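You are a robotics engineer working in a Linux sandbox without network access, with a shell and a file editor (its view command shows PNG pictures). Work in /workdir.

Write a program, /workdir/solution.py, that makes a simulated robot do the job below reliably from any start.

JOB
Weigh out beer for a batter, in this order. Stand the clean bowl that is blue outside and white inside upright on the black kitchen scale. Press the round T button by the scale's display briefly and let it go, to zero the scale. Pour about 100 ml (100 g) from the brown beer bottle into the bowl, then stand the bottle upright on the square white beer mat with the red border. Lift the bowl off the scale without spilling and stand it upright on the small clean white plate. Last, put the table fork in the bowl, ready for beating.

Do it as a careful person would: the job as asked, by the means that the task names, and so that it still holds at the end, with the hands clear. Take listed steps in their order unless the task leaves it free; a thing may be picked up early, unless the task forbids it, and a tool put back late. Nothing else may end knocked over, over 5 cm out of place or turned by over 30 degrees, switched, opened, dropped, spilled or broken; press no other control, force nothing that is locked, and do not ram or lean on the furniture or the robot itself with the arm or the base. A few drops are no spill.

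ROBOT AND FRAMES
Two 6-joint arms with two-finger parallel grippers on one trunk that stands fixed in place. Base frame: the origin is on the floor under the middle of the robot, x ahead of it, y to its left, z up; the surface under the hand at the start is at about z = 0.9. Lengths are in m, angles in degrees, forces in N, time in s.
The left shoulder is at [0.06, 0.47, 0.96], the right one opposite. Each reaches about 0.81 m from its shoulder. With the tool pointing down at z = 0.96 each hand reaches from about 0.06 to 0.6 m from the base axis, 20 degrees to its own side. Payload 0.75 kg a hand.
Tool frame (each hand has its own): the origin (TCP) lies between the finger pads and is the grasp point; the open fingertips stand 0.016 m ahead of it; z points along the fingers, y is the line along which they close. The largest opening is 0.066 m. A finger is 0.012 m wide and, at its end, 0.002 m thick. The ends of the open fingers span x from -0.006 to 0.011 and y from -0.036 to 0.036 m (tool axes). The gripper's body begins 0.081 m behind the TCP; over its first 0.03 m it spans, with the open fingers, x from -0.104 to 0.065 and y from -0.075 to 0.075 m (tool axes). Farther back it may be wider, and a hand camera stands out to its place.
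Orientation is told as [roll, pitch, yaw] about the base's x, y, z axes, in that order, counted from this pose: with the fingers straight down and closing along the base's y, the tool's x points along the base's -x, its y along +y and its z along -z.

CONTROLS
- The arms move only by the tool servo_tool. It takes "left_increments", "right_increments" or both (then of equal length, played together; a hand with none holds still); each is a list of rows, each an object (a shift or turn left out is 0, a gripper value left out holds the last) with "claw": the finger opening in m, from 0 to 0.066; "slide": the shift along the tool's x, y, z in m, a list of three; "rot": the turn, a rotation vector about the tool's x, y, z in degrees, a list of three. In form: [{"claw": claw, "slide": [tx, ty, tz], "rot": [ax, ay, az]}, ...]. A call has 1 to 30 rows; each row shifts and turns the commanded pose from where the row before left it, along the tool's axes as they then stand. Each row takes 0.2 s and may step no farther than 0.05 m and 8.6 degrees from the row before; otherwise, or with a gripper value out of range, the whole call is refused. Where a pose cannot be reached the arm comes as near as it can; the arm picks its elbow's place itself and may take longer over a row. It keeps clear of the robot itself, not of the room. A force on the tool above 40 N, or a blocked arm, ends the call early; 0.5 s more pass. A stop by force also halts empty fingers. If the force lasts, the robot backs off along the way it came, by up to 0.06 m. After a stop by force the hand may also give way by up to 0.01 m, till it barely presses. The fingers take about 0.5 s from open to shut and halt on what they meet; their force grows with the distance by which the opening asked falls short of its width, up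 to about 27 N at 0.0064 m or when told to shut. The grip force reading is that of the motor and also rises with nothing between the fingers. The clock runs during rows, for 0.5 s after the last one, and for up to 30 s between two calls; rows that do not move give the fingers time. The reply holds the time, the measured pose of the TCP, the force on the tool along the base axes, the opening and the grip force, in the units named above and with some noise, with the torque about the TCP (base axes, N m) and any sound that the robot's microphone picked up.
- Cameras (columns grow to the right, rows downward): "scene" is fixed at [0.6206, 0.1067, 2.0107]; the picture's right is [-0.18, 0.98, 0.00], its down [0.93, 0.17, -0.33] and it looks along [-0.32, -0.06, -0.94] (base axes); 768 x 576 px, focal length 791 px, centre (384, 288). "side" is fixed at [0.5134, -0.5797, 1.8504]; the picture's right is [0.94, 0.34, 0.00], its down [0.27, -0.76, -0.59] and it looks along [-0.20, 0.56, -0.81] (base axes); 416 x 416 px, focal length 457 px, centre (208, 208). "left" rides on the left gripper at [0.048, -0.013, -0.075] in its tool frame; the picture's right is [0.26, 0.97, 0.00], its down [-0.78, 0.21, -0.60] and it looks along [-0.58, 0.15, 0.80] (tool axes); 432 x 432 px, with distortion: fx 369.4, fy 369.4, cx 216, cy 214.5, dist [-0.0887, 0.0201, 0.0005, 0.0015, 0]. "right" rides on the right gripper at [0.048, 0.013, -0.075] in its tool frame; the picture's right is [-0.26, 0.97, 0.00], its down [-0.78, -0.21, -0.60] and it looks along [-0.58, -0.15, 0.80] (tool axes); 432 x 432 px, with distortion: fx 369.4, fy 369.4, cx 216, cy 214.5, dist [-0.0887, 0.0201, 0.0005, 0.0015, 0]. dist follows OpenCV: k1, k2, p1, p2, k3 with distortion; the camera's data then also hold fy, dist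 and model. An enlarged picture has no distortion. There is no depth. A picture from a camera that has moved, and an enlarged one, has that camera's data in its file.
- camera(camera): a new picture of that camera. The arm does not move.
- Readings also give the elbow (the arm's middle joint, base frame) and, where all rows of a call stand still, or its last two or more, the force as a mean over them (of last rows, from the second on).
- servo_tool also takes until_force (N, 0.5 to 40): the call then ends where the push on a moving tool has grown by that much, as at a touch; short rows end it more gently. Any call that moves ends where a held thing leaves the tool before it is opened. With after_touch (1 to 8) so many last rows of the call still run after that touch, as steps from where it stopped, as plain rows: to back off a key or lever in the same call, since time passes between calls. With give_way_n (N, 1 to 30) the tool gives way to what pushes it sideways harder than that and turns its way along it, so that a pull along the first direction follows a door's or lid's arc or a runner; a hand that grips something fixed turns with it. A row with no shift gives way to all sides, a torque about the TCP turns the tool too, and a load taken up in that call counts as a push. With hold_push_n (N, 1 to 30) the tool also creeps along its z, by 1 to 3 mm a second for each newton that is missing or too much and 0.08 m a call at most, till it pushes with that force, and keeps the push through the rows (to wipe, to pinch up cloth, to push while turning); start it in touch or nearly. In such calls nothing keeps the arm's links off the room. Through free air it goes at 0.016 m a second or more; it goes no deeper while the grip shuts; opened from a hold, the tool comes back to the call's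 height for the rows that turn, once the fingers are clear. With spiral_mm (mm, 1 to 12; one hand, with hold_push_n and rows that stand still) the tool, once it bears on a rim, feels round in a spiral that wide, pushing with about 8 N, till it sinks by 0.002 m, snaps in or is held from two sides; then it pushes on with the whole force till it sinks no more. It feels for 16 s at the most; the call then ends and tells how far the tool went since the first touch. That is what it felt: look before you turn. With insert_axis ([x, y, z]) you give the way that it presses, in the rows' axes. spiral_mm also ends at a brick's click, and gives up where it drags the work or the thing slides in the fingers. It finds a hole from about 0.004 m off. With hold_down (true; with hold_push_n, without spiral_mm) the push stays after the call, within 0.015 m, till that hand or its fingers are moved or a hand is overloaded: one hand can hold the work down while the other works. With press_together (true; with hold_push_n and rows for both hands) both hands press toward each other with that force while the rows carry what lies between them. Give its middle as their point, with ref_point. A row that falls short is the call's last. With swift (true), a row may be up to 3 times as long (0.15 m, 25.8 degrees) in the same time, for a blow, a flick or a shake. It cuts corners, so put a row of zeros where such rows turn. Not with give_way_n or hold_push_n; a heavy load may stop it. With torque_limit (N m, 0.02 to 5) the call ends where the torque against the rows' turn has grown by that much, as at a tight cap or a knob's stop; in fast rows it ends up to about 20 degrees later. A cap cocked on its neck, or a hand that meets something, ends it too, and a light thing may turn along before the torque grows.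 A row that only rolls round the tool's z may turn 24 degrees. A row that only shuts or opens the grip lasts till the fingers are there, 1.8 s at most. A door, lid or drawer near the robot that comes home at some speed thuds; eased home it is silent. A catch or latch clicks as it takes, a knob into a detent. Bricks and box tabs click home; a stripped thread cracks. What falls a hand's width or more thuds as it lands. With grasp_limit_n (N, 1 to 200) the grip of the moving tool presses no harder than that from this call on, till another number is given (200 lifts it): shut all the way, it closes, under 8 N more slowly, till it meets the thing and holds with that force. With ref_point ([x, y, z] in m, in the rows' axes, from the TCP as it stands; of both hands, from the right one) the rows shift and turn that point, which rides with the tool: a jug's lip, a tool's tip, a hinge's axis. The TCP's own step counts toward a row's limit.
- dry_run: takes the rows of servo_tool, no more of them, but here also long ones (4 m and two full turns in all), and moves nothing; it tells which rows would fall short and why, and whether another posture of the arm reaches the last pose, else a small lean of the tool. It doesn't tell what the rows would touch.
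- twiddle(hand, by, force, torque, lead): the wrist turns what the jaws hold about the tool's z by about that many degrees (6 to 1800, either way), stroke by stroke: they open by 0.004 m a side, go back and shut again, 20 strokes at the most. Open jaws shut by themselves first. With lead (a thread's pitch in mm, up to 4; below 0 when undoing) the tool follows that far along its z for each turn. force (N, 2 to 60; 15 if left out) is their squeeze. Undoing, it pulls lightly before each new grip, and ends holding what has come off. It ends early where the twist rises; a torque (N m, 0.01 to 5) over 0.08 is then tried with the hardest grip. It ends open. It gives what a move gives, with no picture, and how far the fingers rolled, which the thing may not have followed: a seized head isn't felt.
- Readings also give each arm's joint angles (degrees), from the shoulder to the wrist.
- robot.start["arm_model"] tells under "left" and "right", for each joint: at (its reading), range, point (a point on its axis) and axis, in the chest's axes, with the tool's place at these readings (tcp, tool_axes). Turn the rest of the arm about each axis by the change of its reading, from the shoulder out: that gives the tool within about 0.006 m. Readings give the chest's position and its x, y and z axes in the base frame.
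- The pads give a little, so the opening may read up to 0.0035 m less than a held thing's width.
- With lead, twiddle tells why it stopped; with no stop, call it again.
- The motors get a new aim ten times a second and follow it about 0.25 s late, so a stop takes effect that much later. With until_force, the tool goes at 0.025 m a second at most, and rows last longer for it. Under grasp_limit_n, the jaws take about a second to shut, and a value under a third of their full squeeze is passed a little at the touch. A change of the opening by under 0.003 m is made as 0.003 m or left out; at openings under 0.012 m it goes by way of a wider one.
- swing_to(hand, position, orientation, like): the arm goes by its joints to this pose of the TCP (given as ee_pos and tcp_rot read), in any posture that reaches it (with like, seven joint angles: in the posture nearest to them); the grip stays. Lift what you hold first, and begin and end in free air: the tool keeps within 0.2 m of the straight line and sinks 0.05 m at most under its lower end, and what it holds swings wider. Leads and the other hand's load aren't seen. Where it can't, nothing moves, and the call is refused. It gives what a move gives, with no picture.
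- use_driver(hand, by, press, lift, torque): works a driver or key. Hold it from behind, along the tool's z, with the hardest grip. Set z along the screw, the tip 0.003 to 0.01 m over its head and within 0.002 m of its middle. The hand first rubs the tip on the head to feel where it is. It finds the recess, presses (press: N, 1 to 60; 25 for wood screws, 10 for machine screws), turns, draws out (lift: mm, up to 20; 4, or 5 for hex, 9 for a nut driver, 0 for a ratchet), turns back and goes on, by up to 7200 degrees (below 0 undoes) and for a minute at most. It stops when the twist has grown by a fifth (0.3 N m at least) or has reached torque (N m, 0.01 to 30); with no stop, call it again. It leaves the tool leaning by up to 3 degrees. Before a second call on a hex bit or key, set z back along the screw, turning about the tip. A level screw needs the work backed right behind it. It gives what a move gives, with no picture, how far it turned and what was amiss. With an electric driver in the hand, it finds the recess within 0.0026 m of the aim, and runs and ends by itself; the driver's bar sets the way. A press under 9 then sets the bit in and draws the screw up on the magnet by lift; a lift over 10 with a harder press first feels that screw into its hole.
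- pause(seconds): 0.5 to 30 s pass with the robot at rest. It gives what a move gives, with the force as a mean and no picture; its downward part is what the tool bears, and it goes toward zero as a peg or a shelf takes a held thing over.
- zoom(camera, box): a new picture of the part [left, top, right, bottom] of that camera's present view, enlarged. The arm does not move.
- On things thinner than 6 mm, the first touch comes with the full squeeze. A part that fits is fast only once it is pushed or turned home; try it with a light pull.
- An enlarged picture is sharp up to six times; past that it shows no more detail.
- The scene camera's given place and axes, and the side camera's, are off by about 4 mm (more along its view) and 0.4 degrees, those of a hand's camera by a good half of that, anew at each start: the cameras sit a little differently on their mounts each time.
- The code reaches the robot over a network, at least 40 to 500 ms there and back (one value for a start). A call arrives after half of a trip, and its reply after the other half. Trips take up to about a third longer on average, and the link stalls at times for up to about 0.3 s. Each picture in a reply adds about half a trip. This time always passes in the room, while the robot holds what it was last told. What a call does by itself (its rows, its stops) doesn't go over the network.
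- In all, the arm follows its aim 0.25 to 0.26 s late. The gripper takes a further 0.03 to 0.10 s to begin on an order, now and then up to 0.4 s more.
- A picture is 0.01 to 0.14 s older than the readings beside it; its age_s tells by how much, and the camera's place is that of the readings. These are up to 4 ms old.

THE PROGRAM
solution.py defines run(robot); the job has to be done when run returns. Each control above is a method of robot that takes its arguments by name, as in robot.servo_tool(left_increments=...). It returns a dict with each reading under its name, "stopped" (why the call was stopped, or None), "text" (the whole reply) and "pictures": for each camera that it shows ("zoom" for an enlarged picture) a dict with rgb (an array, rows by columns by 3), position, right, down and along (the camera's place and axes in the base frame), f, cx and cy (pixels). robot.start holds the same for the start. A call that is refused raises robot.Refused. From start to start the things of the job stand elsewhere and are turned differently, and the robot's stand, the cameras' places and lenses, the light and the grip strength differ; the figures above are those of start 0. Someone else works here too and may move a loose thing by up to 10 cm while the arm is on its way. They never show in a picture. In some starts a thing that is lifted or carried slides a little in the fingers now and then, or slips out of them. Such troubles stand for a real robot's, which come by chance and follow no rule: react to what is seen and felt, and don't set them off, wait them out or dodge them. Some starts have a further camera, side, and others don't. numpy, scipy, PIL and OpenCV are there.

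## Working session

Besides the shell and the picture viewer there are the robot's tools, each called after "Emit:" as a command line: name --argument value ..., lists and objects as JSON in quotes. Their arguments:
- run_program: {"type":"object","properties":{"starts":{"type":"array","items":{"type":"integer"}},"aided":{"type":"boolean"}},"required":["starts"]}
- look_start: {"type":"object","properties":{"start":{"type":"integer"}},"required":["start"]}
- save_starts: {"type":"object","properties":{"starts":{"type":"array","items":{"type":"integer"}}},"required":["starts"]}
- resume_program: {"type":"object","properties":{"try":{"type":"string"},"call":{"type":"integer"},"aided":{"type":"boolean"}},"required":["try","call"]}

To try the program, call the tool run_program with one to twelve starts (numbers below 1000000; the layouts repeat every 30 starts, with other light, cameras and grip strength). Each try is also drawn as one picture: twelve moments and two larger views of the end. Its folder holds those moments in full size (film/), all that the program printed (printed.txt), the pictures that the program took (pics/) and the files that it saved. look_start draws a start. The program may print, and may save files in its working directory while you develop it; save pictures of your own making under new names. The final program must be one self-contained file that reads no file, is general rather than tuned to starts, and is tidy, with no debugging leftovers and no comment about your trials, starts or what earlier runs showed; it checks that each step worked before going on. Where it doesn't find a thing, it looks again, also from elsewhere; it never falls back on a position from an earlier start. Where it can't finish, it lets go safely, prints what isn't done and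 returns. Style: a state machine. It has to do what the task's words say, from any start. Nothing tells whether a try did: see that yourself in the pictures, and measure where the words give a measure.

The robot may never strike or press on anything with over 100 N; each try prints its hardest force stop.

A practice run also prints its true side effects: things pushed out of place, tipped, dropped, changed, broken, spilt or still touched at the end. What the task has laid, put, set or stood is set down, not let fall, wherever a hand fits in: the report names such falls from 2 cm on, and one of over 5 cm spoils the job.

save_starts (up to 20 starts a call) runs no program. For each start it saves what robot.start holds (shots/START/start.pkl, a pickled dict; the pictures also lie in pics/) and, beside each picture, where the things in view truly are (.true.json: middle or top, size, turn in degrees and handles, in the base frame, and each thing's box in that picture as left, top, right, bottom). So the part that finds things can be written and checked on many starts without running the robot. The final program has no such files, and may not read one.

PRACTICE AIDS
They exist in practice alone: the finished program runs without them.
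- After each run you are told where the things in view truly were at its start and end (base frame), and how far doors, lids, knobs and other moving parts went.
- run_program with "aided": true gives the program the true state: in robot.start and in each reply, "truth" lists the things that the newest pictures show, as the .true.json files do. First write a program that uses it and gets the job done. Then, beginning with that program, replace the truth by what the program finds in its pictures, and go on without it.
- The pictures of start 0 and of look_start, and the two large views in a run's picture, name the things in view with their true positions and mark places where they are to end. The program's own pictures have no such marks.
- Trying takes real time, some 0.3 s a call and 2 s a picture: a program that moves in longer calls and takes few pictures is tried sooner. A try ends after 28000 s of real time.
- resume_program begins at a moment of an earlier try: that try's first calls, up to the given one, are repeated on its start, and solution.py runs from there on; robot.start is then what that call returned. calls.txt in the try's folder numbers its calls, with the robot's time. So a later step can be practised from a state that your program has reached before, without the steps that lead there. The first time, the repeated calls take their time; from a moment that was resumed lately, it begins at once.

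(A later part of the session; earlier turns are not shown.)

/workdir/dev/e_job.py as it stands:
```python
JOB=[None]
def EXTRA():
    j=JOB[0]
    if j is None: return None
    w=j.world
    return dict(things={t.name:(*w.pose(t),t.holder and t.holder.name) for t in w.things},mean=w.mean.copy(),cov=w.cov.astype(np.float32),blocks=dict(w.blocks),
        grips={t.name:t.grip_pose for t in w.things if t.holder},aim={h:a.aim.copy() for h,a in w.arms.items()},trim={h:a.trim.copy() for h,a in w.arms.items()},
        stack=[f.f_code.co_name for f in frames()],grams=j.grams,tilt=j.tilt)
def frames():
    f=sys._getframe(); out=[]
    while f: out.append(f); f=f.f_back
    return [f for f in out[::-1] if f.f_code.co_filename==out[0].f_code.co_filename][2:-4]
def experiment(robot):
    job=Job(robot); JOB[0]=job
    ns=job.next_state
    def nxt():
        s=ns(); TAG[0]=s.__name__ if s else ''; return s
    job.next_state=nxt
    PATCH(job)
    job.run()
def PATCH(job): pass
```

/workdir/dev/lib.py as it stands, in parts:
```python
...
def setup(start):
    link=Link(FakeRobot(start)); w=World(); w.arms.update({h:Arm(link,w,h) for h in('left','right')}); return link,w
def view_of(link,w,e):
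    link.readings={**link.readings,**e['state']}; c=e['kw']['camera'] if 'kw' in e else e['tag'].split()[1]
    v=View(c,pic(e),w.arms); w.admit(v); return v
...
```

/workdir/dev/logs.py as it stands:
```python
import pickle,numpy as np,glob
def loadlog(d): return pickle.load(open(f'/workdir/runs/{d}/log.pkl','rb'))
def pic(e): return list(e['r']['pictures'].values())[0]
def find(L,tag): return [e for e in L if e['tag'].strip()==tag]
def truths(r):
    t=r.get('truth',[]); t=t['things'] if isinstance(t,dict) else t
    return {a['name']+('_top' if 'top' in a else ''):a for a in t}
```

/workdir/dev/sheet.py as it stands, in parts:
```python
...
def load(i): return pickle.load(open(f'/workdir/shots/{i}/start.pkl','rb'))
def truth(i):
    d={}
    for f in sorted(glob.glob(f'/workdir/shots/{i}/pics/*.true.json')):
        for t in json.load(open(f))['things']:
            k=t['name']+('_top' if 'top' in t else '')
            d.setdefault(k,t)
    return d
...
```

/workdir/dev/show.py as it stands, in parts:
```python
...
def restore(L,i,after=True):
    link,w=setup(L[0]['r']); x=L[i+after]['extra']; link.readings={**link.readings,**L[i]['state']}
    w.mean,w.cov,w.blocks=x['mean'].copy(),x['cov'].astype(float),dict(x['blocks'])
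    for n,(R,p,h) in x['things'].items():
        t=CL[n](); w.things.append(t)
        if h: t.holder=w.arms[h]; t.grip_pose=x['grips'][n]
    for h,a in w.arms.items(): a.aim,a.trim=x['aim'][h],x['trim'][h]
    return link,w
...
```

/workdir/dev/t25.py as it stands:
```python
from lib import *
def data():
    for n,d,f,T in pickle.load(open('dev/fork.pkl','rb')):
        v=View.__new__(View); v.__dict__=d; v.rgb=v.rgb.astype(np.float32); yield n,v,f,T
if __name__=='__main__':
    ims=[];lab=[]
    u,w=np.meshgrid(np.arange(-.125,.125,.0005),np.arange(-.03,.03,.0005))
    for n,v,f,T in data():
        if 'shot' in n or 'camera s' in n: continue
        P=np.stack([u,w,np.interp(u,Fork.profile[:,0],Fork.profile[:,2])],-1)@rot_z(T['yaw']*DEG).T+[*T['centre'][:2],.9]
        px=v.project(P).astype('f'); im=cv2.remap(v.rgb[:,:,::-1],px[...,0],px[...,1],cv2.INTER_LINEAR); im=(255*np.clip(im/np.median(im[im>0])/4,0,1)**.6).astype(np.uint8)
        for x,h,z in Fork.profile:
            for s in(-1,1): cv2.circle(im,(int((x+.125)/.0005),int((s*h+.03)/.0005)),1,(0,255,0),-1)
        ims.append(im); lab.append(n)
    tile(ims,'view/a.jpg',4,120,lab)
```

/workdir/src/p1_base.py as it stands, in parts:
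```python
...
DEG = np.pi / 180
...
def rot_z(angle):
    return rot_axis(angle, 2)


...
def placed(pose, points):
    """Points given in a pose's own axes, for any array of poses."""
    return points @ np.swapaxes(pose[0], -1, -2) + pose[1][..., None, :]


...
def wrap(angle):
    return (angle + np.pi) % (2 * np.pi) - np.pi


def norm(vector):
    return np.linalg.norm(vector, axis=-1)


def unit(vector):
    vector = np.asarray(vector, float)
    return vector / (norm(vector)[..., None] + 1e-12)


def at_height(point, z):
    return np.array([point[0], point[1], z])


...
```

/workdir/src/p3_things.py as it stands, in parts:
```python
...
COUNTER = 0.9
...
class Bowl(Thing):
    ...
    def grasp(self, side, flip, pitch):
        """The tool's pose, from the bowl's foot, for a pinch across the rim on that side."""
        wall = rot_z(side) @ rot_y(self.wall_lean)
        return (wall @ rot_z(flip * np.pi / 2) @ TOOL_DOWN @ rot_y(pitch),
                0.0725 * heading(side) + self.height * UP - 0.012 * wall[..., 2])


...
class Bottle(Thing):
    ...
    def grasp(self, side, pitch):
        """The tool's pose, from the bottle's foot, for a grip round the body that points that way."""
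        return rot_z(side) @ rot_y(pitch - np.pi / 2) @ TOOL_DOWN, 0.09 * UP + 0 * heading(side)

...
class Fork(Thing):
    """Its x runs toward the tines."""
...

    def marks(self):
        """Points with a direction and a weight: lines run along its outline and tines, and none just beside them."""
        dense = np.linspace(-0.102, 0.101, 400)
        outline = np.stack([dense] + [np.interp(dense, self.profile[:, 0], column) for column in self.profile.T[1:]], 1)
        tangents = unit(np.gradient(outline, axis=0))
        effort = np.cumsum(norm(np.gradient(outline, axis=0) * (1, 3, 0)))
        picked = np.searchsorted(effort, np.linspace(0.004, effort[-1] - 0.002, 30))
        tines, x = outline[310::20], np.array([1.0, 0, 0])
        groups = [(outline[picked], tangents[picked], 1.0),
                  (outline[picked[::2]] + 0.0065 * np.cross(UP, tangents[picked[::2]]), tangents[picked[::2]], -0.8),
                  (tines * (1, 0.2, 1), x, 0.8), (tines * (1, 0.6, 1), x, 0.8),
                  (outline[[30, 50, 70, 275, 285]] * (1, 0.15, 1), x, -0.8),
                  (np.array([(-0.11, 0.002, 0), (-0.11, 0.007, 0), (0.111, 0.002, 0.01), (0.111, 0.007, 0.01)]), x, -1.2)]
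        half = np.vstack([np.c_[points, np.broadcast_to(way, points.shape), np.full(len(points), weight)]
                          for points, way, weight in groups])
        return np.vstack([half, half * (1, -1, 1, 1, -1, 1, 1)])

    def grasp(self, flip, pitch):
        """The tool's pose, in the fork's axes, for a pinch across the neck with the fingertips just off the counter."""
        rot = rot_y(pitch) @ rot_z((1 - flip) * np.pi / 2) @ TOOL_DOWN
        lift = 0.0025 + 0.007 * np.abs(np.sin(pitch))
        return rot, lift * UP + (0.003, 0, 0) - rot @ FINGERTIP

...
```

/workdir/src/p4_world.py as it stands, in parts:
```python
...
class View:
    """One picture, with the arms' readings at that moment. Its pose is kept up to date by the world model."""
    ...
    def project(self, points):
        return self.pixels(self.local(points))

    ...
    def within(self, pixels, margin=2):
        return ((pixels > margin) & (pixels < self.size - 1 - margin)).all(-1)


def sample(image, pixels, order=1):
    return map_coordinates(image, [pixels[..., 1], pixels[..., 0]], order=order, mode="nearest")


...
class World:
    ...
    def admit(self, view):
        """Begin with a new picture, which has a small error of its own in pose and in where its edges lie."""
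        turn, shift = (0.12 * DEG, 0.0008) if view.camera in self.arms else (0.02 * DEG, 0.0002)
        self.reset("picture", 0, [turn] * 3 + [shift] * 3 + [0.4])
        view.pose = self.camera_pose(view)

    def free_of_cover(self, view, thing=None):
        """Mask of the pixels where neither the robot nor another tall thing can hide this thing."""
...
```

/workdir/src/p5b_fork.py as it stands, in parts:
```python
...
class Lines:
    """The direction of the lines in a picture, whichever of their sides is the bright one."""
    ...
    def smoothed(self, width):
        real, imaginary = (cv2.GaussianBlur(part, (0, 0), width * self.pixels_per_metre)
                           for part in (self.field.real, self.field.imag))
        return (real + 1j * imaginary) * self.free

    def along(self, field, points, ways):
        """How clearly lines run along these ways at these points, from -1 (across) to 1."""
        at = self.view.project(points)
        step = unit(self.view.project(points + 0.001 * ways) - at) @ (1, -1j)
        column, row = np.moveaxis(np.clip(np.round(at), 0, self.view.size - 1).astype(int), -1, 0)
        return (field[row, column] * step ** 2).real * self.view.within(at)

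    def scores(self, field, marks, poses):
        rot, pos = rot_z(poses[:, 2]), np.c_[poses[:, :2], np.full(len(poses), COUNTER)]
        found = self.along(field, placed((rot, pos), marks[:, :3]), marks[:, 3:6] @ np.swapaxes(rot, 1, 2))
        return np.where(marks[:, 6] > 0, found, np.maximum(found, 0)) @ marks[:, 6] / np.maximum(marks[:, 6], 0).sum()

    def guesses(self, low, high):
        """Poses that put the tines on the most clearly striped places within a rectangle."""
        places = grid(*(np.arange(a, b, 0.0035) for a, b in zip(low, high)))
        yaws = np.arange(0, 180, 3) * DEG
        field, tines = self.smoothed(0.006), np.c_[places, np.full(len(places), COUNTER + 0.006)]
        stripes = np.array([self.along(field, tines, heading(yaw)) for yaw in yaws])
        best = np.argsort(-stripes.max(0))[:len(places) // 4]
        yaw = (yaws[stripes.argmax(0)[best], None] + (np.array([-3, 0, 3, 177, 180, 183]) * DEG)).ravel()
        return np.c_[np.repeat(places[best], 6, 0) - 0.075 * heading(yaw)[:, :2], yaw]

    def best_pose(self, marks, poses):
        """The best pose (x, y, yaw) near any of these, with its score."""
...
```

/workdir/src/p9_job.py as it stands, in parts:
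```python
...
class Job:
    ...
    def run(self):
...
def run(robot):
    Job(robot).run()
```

```bash
cd /workdir; export OMP_NUM_THREADS=1; cat > dev/forkdata.py <<'E'
from show import *
D=[]
for run in('008_start0','008_start2','008_start5'):
    L=loadlog(run); T=truth(int(run[9:]))['table fork']; seen=[]
    for i,e in enumerate(L[:-1]):
        if not e['extra'] or not e['r'].get('pictures') or 'grams' in e['extra']['stack']: continue
        if e['extra']['things'].get('fork',(0,0,None))[2]: break
        if 'camera s' in e['tag'] or 'camera left' in e['tag']: continue
        link,w=restore(L,i); v=View(e['kw']['camera'],pic(e),w.arms); w.admit(v); key=np.r_[v.centre,v.given[1]*3000]
        if any(norm(key-k)<30 for k in seen): continue
        seen.append(key); D.append((f"{run[9:]} {i} {e['tag'][:12]}",v,w.free_of_cover(v),T))
for s in(0,1,4):
    L=loadlog(f'004_start{s}'); link,w=setup(L[0]['r'] if 'arm_model' in L[0]['r'] else load(s)); T=truth(s)['table fork']
    for e in L[1:]:
        if 'table fork' in e['tag'] or 'zoom' in e['tag'] and ('plate' in e['tag'] or 'scale' in e['tag']): v=view_of(link,w,e); D.append((f"004 {s} {e['tag'][:20]}",v,w.free_of_cover(v),T))
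for s in range(40):
    st=load(s); link,w=setup(st); T=truth(s).get('table fork')
    for c in('right',):
        v=View(c,st['pictures'][c],w.arms); w.admit(v); D.append((f'shot {s} {c}',v,w.free_of_cover(v),T))
for d in D: d[1].rgb=d[1].rgb.astype(np.float16)
pickle.dump([(n,v.__dict__,f,T) for n,v,f,T in D],open('dev/fork.pkl','wb')); print(len(D))
E
python3 dev/forkdata.py; python3 - <<'E'
s=open('src/p3_things.py').read()
a=s.index("    def marks(self):"); b=s.index("    def grasp(self, flip")
s=s[:a]+'''    def outline(self, first, last, count, breadth=1.0):
        """Points on one side of the fork, each with its tangent; a breadth below 1 gives lines inside it."""
        x = np.linspace(first, last, count)[:, None] / 1000 + (0, -0.001, 0.001)
        points = np.stack([x] + [np.interp(x, self.profile[:, 0], column) for column in self.profile.T[1:]], -1)
        points = points * (1, breadth, 1)
        return np.stack([points[:, 0], unit(points[:, 2] - points[:, 1])], 1)

    def parts(self):
        """The lines by which it is known, part by part, and last the places where no such lines run."""
        mirror = (1, -1, 1)
        handle, shoulder, end = self.outline(-88, 5, 10), self.outline(23, 33, 5), self.outline(-101.3, -96, 4)
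        tines = np.vstack([self.outline(56, 96, 4, breadth) for breadth in (0.2, 0.6, 0.95)])
        blank = np.vstack([self.outline(-90, 10, 6) + ((0, 0.007, 0), (0, 0, 0)), self.outline(-85, -65, 3, 0.15),
                           [((x, y, 0.005), (1, 0, 0)) for x in (-0.112, 0.112) for y in (0.002, 0.007)]])
        return [handle, handle * mirror, shoulder, shoulder * mirror] + [
            np.vstack([part, part * mirror]) for part in (end, tines, blank)]

'''+s[b:]
open('src/p3_things.py','w').write(s)
s=open('src/p5b_fork.py').read()
a=s.index("    def scores(self"); b=s.index("    def guesses")
s=s[:a]+'''    def part_scores(self, field, parts, poses):
        rot, pos = rot_z(poses[:, 2]), np.c_[poses[:, :2], np.full(len(poses), COUNTER)]
        found = [self.along(field, placed((rot, pos), part[:, 0]), part[:, 1] @ np.swapaxes(rot, 1, 2)) for part in parts]
        return np.stack([part.mean(1) for part in found[:-1]] + [np.maximum(found[-1], 0).mean(1)], 1)

    def scores(self, field, parts, poses):
        found = self.part_scores(field, parts, poses)
        return np.exp(np.log(np.maximum(found[:, :-1], 0) + 0.08) @ W) * (1 - found[:, -1])

'''+s[b:]
s=s.replace('marks','parts')
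open('src/p5b_fork.py','w').write(s)
E
cat > dev/t26.py <<'E'
from t25 import *
import lib
lib.EPS=float(sys.argv[1]); lib.W=np.array([1,1,.7,.7,.8,1.5]); lib.W/=lib.W.sum(); M=Fork().parts(); ok=[];t0=time.time(); np.set_printoptions(precision=2)
for n,v,f,T in data():
    if len(sys.argv)>2 and not eval(sys.argv[2]): continue
    c=np.array(T['centre']); P=placed((rot_z(T['yaw']*DEG),at_height(c,.9)),np.vstack(M[:-1])[:,0]); px=v.project(P); vis=(v.within(px)&(sample(f,px,0)>0)).mean()
    ln=Lines(v,f,c); G=ln.guesses(np.array([.18,-.62]),np.array([.6,.1])); fl=ln.smoothed(.0007)
    far=(norm(G[:,:2]-c[:2])>.04)|(abs(wrap(G[:,2]-T['yaw']*DEG))>.3); p2,s2=ln.best_pose(M,G[far]); line=f'{n:26s} vis {vis:.2f} {1000/ln.pixels_per_metre:.2f}mm other {s2:.2f} {p2} {ln.part_scores(fl,M,p2[None])[0]}'
    s=np.nan
    if vis>.9:
        p,s=ln.best_pose(M,G); d=np.r_[(p[:2]-c[:2])*1000,wrap(p[2]-T['yaw']*DEG)/DEG]; line+=f' | {d.round()} {s:.2f} {ln.part_scores(fl,M,p[None])[0]}'
    ok.append((s,s2))
    if vis>.9 or s2>.3: print(line)
ok=np.array(ok); print('ok',np.nanpercentile(ok[:,0],[0,10,50]),'other',np.percentile(ok[:,1],[50,90,100]),time.time()-t0)
E
python3 dev/t26.py 2.5
```

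```text
125
0 4 zoom scene s           vis 1.00 0.74mm other 0.41 [ 0.23 -0.12  4.73] [0.59 0.57 0.24 0.24 0.3  0.43 0.14] | [ 1. -3. -0.] 0.47 [0.65 0.45 0.57 0.6  0.26 0.51 0.18]
0 5 zoom scene s           vis 0.95 0.75mm other 0.42 [ 0.24 -0.21  4.84] [0.8  0.38 0.25 0.42 0.41 0.34 0.14] | [ 2. -3. -0.] 0.47 [0.68 0.44 0.58 0.64 0.24 0.48 0.17]
0 6 zoom scene s           vis 0.00 0.75mm other 0.33 [0.24 0.16 4.75] [0.39 0.42 0.05 0.33 0.25 0.25 0.05]
0 7 zoom scene s           vis 0.00 0.74mm other 0.34 [0.43 0.05 3.1 ] [0.37 0.69 0.16 0.05 0.17 0.36 0.06]
0 8 zoom scene s           vis 0.02 0.78mm other 0.37 [0.43 0.05 3.08] [0.35 0.73 0.31 0.08 0.28 0.33 0.07]
0 10 camera right          vis 0.00 0.74mm other 0.43 [ 0.54 -0.12  1.58] [0.47 0.73 0.19 0.66 0.36 0.36 0.16]
0 12 camera right          vis 0.58 0.89mm other 0.39 [ 0.55 -0.19  4.71] [0.92 0.14 0.61 0.12 0.33 0.41 0.12]
0 14 camera right          vis 0.19 0.78mm other 0.37 [ 0.24 -0.07  1.52] [0.41 0.51 0.3  0.17 0.26 0.42 0.15]
0 24 zoom side bo          vis 0.00 0.82mm other 0.38 [0.23 0.1  4.72] [0.3  0.84 0.18 0.5  0.21 0.42 0.18]
0 41 camera right          vis 0.13 0.83mm other 0.33 [ 0.33 -0.12  1.74] [0.19 0.14 0.19 0.49 0.44 0.49 0.14]
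0 68 zoom scene p          vis 0.26 0.86mm other 0.35 [ 0.24 -0.09  4.75] [0.62 0.37 0.12 0.32 0.12 0.41 0.1 ]
0 176 zoom scene b         vis 0.00 0.82mm other 0.34 [0.24 0.16 4.75] [0.57 0.47 0.08 0.33 0.27 0.25 0.11]
0 203 zoom scene b         vis 1.00 0.77mm other 0.44 [ 0.24 -0.21  4.84] [0.81 0.36 0.35 0.37 0.39 0.39 0.14] | [ 1.  0. -1.] 0.46 [0.73 0.42 0.68 0.61 0.21 0.44 0.18]
0 208 zoom scene f         vis 1.00 0.98mm other 0.47 [ 0.23 -0.18  4.74] [0.71 0.78 0.24 0.4  0.54 0.46 0.2 ] | [ 2.  1. -1.] 0.49 [0.73 0.43 0.7  0.77 0.37 0.5  0.23]
0 209 zoom scene f         vis 1.00 0.50mm other 0.44 [ 0.24 -0.21  4.84] [0.83 0.27 0.26 0.42 0.31 0.43 0.08] | [ 1. -1. -1.] 0.49 [0.73 0.5  0.57 0.7  0.43 0.5  0.23]
0 211 zoom side fo         vis 1.00 1.41mm other 0.49 [ 0.56 -0.19  1.6 ] [0.93 0.53 0.18 0.35 0.59 0.46 0.12] | [-0. -0. -1.] 0.51 [0.71 0.53 0.41 0.64 0.25 0.66 0.17]
0 212 zoom side fo         vis 1.00 0.70mm other 0.40 [ 0.25 -0.29  1.56] [0.62 0.52 0.33 0.81 0.14 0.42 0.22] | [ 2.  3. -0.] 0.60 [0.85 0.61 0.53 0.82 0.24 0.76 0.14]
0 215 camera right         vis 0.90 0.74mm other 0.43 [ 0.23 -0.22  4.81] [0.73 0.32 0.14 0.6  0.26 0.49 0.1 ] | [1. 0. 1.] 0.54 [0.77 0.55 0.47 0.36 0.3  0.48 0.04]
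2 4 zoom scene s           vis 1.00 0.72mm other 0.34 [ 0.28 -0.28  1.54] [0.42 0.39 0.56 0.27 0.34 0.49 0.3 ] | [ 0. -1.  0.] 0.57 [0.85 0.7  0.7  0.52 0.49 0.73 0.24]
2 5 zoom scene s           vis 0.39 0.75mm other 0.43 [ 0.43 -0.    3.09] [0.47 0.74 0.35 0.15 0.24 0.4  0.07]
2 6 zoom scene s           vis 0.00 0.82mm other 0.31 [0.21 0.18 4.73] [0.3  0.42 0.09 0.16 0.21 0.3  0.05]
2 7 zoom scene s           vis 0.00 0.78mm other 0.48 [ 0.43 -0.    6.29] [0.78 0.67 0.26 0.35 0.34 0.38 0.1 ]
2 8 zoom scene s           vis 0.00 0.80mm other 0.42 [ 0.43 -0.    3.09] [0.42 0.62 0.32 0.18 0.24 0.41 0.05]
2 10 camera right          vis 0.11 0.75mm other 0.43 [ 0.54 -0.2   1.61] [0.42 0.8  0.15 0.86 0.32 0.43 0.18]
2 12 camera right          vis 0.82 0.88mm other 0.33 [ 0.54 -0.24  1.79] [0.58 0.41 0.02 0.44 0.37 0.2  0.09]
2 14 camera right          vis 0.23 0.74mm other 0.35 [ 0.24 -0.11  1.42] [0.33 0.57 0.51 0.12 0.29 0.19 0.06]
2 23 zoom side bo          vis 0.00 1.16mm other 0.37 [0.38 0.02 6.27] [0.15 0.45 0.42 0.85 0.   0.49 0.02]
2 75 zoom scene p          vis 0.00 0.87mm other 0.37 [ 0.41 -0.    3.11] [0.59 0.37 0.35 0.23 0.13 0.33 0.08]
2 312 zoom scene b         vis 0.00 0.91mm other 0.33 [0.24 0.11 4.62] [0.29 0.68 0.38 0.25 0.18 0.23 0.13]
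2 345 zoom scene f         vis 1.00 0.96mm other 0.37 [ 0.2  -0.12  1.53] [0.49 0.61 0.47 0.06 0.15 0.32 0.07] | [ 1. -1.  1.] 0.54 [0.83 0.66 0.53 0.53 0.45 0.7  0.23]
2 346 zoom scene f         vis 1.00 0.50mm other 0.34 [ 0.28 -0.28  1.53] [0.54 0.43 0.73 0.15 0.15 0.57 0.3 ] | [ 0.  2. -0.] 0.55 [0.87 0.67 0.71 0.66 0.53 0.66 0.28]
2 348 zoom side fo         vis 1.00 1.30mm other 0.43 [0.43 0.01 3.14] [0.5  0.49 0.69 0.21 0.18 0.47 0.12] | [ 0.  3. -2.] 0.54 [0.65 0.62 0.8  0.49 0.42 0.47 0.14]
2 349 zoom side fo         vis 1.00 0.67mm other 0.31 [ 0.28 -0.29  1.53] [0.32 0.32 0.48 0.32 0.19 0.41 0.25] | [ 1.  2. -0.] 0.58 [0.67 0.55 0.75 0.63 0.57 0.64 0.18]
2 352 camera right         vis 0.90 0.73mm other 0.40 [ 0.23 -0.25  4.78] [0.69 0.3  0.05 0.45 0.28 0.45 0.05] | [1. 3. 0.] 0.60 [0.8  0.66 0.48 0.43 0.35 0.62 0.07]
5 4 zoom scene s           vis 0.97 0.69mm other 0.32 [ 0.25 -0.27  1.6 ] [0.34 0.37 0.3  0.35 0.   0.43 0.1 ] | [ 4. -5. -1.] 0.56 [0.76 0.51 0.6  0.71 0.42 0.6  0.17]
5 10 camera right          vis 0.00 0.73mm other 0.43 [ 0.55 -0.19  4.75] [0.59 0.45 0.51 0.35 0.35 0.5  0.21]
5 12 camera right          vis 0.55 0.90mm other 0.35 [ 0.55 -0.19  4.81] [0.46 0.4  0.22 0.34 0.15 0.35 0.13]
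5 14 camera right          vis 0.23 0.79mm other 0.38 [ 0.24 -0.07  1.53] [0.45 0.46 0.42 0.12 0.29 0.48 0.15]
5 56 zoom side ze          vis 0.56 1.05mm other 0.37 [0.4  0.04 3.08] [0.7  0.22 0.81 0.13 0.13 0.31 0.05]
5 154 zoom side bo         vis 0.00 1.23mm other 0.33 [0.36 0.06 6.29] [0.28 0.34 0.33 0.43 0.09 0.26 0.04]
5 160 camera right         vis 0.00 0.75mm other 0.30 [0.21 0.16 4.7 ] [0.84 0.15 0.4  0.26 0.16 0.29 0.21]
5 200 zoom scene f         vis 1.00 0.95mm other 0.40 [ 0.19 -0.26  4.71] [0.41 0.7  0.18 0.17 0.3  0.42 0.09] | [-1. -5. -0.] 0.50 [0.79 0.49 0.53 0.56 0.35 0.6  0.22]
5 201 zoom scene f         vis 1.00 0.50mm other 0.36 [ 0.24 -0.27  4.61] [0.54 0.63 0.57 0.12 0.14 0.41 0.21] | [-2. -5. -1.] 0.56 [0.83 0.66 0.71 0.61 0.47 0.66 0.24]
5 203 zoom side fo         vis 1.00 1.27mm other 0.42 [ 0.4  -0.14  5.85] [0.22 0.27 0.59 0.65 0.41 0.4  0.09] | [157.  92.  66.] 0.42 [0.22 0.27 0.59 0.65 0.41 0.4  0.09]
5 204 zoom side fo         vis 1.00 0.67mm other 0.33 [ 0.24 -0.32  1.56] [0.61 0.24 0.29 0.2  0.16 0.51 0.21] | [-2. -4.  0.] 0.53 [0.76 0.68 0.82 0.61 0.49 0.59 0.26]
5 206 camera right         vis 1.00 0.73mm other 0.33 [ 0.22 -0.14  4.71] [0.6  0.34 0.28 0.22 0.12 0.43 0.19] | [-1. -7. -1.] 0.55 [0.74 0.54 0.66 0.56 0.34 0.47 0.11]
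5 210 camera right         vis 0.60 0.47mm other 0.33 [ 0.23 -0.16  4.61] [ 0.16  0.59  0.41  0.31 -0.03  0.39  0.04]
004 0 zoom scene kitchen s vis 0.00 0.49mm other 0.30 [0.42 0.05 6.33] [0.67 0.3  0.03 0.24 0.3  0.25 0.12]
004 0 zoom side kitchen sc vis 0.00 0.60mm other 0.32 [ 0.41 -0.13  0.  ] [0.83 0.1  0.36 0.4  0.19 0.3  0.17]
004 0 zoom side side plate vis 0.08 0.62mm other 0.39 [ 0.42 -0.14  0.13] [0.4  0.52 0.53 0.77 0.23 0.24 0.16]
004 0 zoom scene table for vis 1.00 0.43mm other 0.42 [ 0.25 -0.29  1.55] [0.7  0.35 0.54 0.25 0.2  0.48 0.14] | [-1. -1. -1.] 0.51 [0.76 0.51 0.55 0.58 0.46 0.57 0.22]
004 0 zoom side table fork vis 1.00 0.60mm other 0.38 [ 0.25 -0.28  4.62] [0.53 0.36 0.39 0.32 0.2  0.44 0.17] | [-3.  0. -1.] 0.63 [0.88 0.63 0.48 0.75 0.25 0.8  0.11]
004 1 zoom scene kitchen s vis 0.00 0.48mm other 0.31 [0.4  0.05 0.14] [0.65 0.18 0.08 0.27 0.29 0.17 0.03]
004 1 zoom side kitchen sc vis 0.39 0.75mm other 0.37 [0.43 0.04 2.99] [0.22 0.35 0.77 0.19 0.22 0.28 0.01]
004 1 zoom scene side plat vis 0.00 0.44mm other 0.33 [ 0.41 -0.14  3.06] [0.36 0.46 0.74 0.14 0.23 0.14 0.09]
004 1 zoom side side plate vis 0.02 0.61mm other 0.30 [ 0.42 -0.16  3.01] [0.18 0.42 0.89 0.19 0.16 0.14 0.08]
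004 1 zoom scene table for vis 1.00 0.42mm other 0.43 [ 0.24 -0.27  1.45] [0.33 0.69 0.58 0.51 0.27 0.36 0.16] | [0. 3. 2.] 0.50 [0.69 0.52 0.76 0.54 0.48 0.55 0.24]
004 1 zoom side table fork vis 1.00 0.58mm other 0.33 [ 0.25 -0.33  1.55] [0.71 0.14 0.39 0.37 0.14 0.29 0.13] | [ 2. -0.  1.] 0.50 [0.64 0.62 0.76 0.41 0.41 0.44 0.18]
004 4 zoom side kitchen sc vis 0.00 0.59mm other 0.37 [ 0.4  -0.22  3.16] [0.24 0.64 0.49 0.56 0.23 0.23 0.13]
004 4 zoom side side plate vis 0.18 0.61mm other 0.38 [ 0.41 -0.22 -0.04] [0.56 0.24 0.76 0.17 0.25 0.32 0.1 ]
004 4 zoom scene table for vis 1.00 0.43mm other 0.32 [ 0.25 -0.35  1.54] [0.45 0.38 0.44 0.49 0.14 0.22 0.18] | [-0.  3. -1.] 0.57 [0.75 0.46 0.66 0.39 0.43 0.68 0.12]
004 4 zoom side table fork vis 1.00 0.58mm other 0.33 [ 0.23 -0.24  4.74] [0.47 0.56 0.07 0.31 0.16 0.31 0.11] | [-1. -3.  0.] 0.65 [0.82 0.7  0.46 0.57 0.44 0.78 0.1 ]
shot 1 right               vis 0.00 1.07mm other 0.36 [ 0.65 -0.42  3.89] [0.33 0.35 0.47 0.56 0.53 0.18 0.14]
shot 3 right               vis 0.21 0.95mm other 0.32 [ 0.28 -0.51  4.61] [0.47 0.36 0.37 0.04 0.16 0.38 0.12]
shot 4 right               vis 0.68 1.06mm other 0.42 [ 0.53 -0.16  4.76] [0.9  0.33 0.74 0.23 0.27 0.35 0.16]
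shot 6 right               vis 0.44 1.18mm other 0.37 [ 0.32 -0.05  4.65] [0.49 0.54 0.27 0.53 0.12 0.32 0.14]
shot 7 right               vis 0.00 1.15mm other 0.32 [ 0.27 -0.54  4.68] [0.55 0.28 0.27 0.22 0.   0.34 0.02]
shot 8 right               vis 0.63 1.07mm other 0.43 [ 0.54 -0.22  1.58] [0.38 0.85 0.21 0.82 0.25 0.4  0.16]
shot 9 right               vis 0.00 1.18mm other 0.33 [ 0.65 -0.42  3.89] [0.27 0.27 0.7  0.5  0.52 0.14 0.14]
shot 10 right              vis 0.00 1.10mm other 0.32 [ 0.62 -0.4   4.5 ] [0.31 0.36 0.46 0.26 0.   0.39 0.07]
shot 12 right              vis 0.53 1.05mm other 0.42 [ 0.55 -0.28  1.54] [0.32 0.87 0.25 0.79 0.25 0.43 0.19]
shot 13 right              vis 0.60 1.14mm other 0.42 [ 0.56 -0.23  1.64] [0.43 0.8  0.1  0.82 0.27 0.39 0.15]
shot 14 right              vis 0.19 1.10mm other 0.40 [ 0.57 -0.29  4.83] [0.84 0.3  0.65 0.16 0.3  0.37 0.16]
shot 15 right              vis 0.71 1.04mm other 0.42 [ 0.53 -0.16  1.61] [0.39 0.9  0.18 0.7  0.31 0.28 0.14]
shot 16 right              vis 0.00 1.07mm other 0.32 [ 0.34 -0.61  3.1 ] [0.37 0.31 0.19 0.11 0.17 0.32 0.04]
shot 17 right              vis 0.23 1.39mm other 0.46 [ 0.32 -0.06  4.72] [0.66 0.48 0.49 0.34 0.15 0.51 0.1 ]
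shot 19 right              vis 0.00 0.98mm other 0.31 [ 0.63 -0.42  3.89] [0.32 0.28 0.51 0.36 0.5  0.12 0.15]
shot 20 right              vis 0.18 1.11mm other 0.32 [ 0.28 -0.61  1.67] [0.48 0.25 0.22 0.46 0.   0.4  0.06]
shot 21 right              vis 0.68 1.13mm other 0.46 [ 0.57 -0.1   4.71] [0.86 0.34 0.8  0.48 0.33 0.39 0.19]
shot 22 right              vis 0.00 1.07mm other 0.32 [ 0.65 -0.45  3.86] [0.25 0.42 0.64 0.51 0.36 0.15 0.19]
shot 23 right              vis 0.61 1.08mm other 0.42 [ 0.56 -0.18  1.57] [0.3  0.85 0.25 0.83 0.29 0.44 0.21]
shot 25 right              vis 0.00 1.10mm other 0.31 [ 0.65 -0.41  4.12] [ 0.38  0.61  0.93 -0.05  0.    0.26  0.03]
shot 26 right              vis 0.66 1.06mm other 0.42 [ 0.53 -0.19  1.59] [0.3  0.9  0.22 0.67 0.28 0.45 0.18]
shot 27 right              vis 0.00 1.04mm other 0.31 [ 0.64 -0.4   4.16] [ 0.47  0.55  0.95 -0.06  0.    0.26  0.02]
shot 28 right              vis 0.00 1.12mm other 0.31 [ 0.63 -0.44  3.86] [0.37 0.36 0.66 0.15 0.54 0.1  0.15]
shot 29 right              vis 0.61 1.07mm other 0.43 [ 0.56 -0.2   4.72] [0.9  0.43 0.67 0.2  0.25 0.46 0.18]
shot 30 right              vis 0.00 1.06mm other 0.32 [ 0.65 -0.45  3.91] [0.34 0.29 0.42 0.65 0.49 0.1  0.15]
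shot 31 right              vis 0.00 1.07mm other 0.32 [ 0.65 -0.43  3.87] [0.25 0.28 0.68 0.53 0.48 0.11 0.15]
shot 33 right              vis 0.27 0.95mm other 0.32 [ 0.29 -0.48  4.63] [0.58 0.28 0.19 0.13 0.08 0.46 0.1 ]
shot 34 right              vis 0.71 1.06mm other 0.43 [ 0.53 -0.17  4.74] [0.9  0.33 0.77 0.35 0.39 0.37 0.22]
shot 35 right              vis 0.66 1.01mm other 0.44 [ 0.52 -0.17  4.77] [0.58 0.61 0.42 0.38 0.24 0.49 0.18]
shot 36 right              vis 0.40 1.17mm other 0.38 [ 0.32 -0.05  4.62] [0.41 0.65 0.48 0.32 0.14 0.27 0.12]
shot 38 right              vis 0.45 1.10mm other 0.43 [ 0.54 -0.19  1.57] [0.25 0.84 0.17 0.8  0.32 0.38 0.12]
shot 39 right              vis 0.00 1.18mm other 0.33 [ 0.65 -0.42  3.89] [0.34 0.23 0.52 0.69 0.42 0.13 0.13]
ok [0.42 0.47 0.54] other [0.33 0.43 0.49] 118.06064820289612
```

```bash
cd /workdir; ls; wc -l src/*; ls dev; cat dev/build.sh
```

```text
dev
pics
runs
shots
solution.py
src
start0
view
  190 src/p1_base.py
  166 src/p2_arm.py
  227 src/p3_things.py
  296 src/p4_world.py
   45 src/p5_display.py
   53 src/p5b_fork.py
  100 src/p6_eyes.py
  245 src/p7_plan.py
  133 src/p8_moves.py
  368 src/p9_job.py
 1823 total
build.sh
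cal.pkl
cmp.py
disp.pkl
disp2.pkl
disp_lab.pkl
disp_new.pkl
e_bowl.py
e_cal.py
e_job.py
e_pour.py
e_truefork.py
exp2.py
explib.py
fake.py
fit0.py
fork.pkl
forkdata.py
fric.pkl
fric.py
fric2.py
geo.py
inhand.py
kin.py
kin0.py
lib.py
logs.py
mkglyph.py
pics.py
pourlog.py
sheet.py
shim.py
show.py
t1.py
t10.py
t11.py
t12.py
t13.py
t14.py
t15.py
t16.py
t17.py
t18.py
t19.py
t2.py
t20.py
t21.py
t22.py
t23.py
t24.py
t25.py
t26.py
t3.py
t4.py
t5.py
t6.py
t7.py
t8.py
t9.py
tile.py
#!/bin/bash
cd /workdir; cat src/p*.py > solution.py
if [ $# -gt 0 ]; then cat dev/shim.py dev/e_job.py >> solution.py; for f in "$@"; do [ "$f" != log ] && cat dev/$f >> solution.py; done; fi
python3 -m py_compile solution.py && rm -rf __pycache__; wc -l solution.py
```

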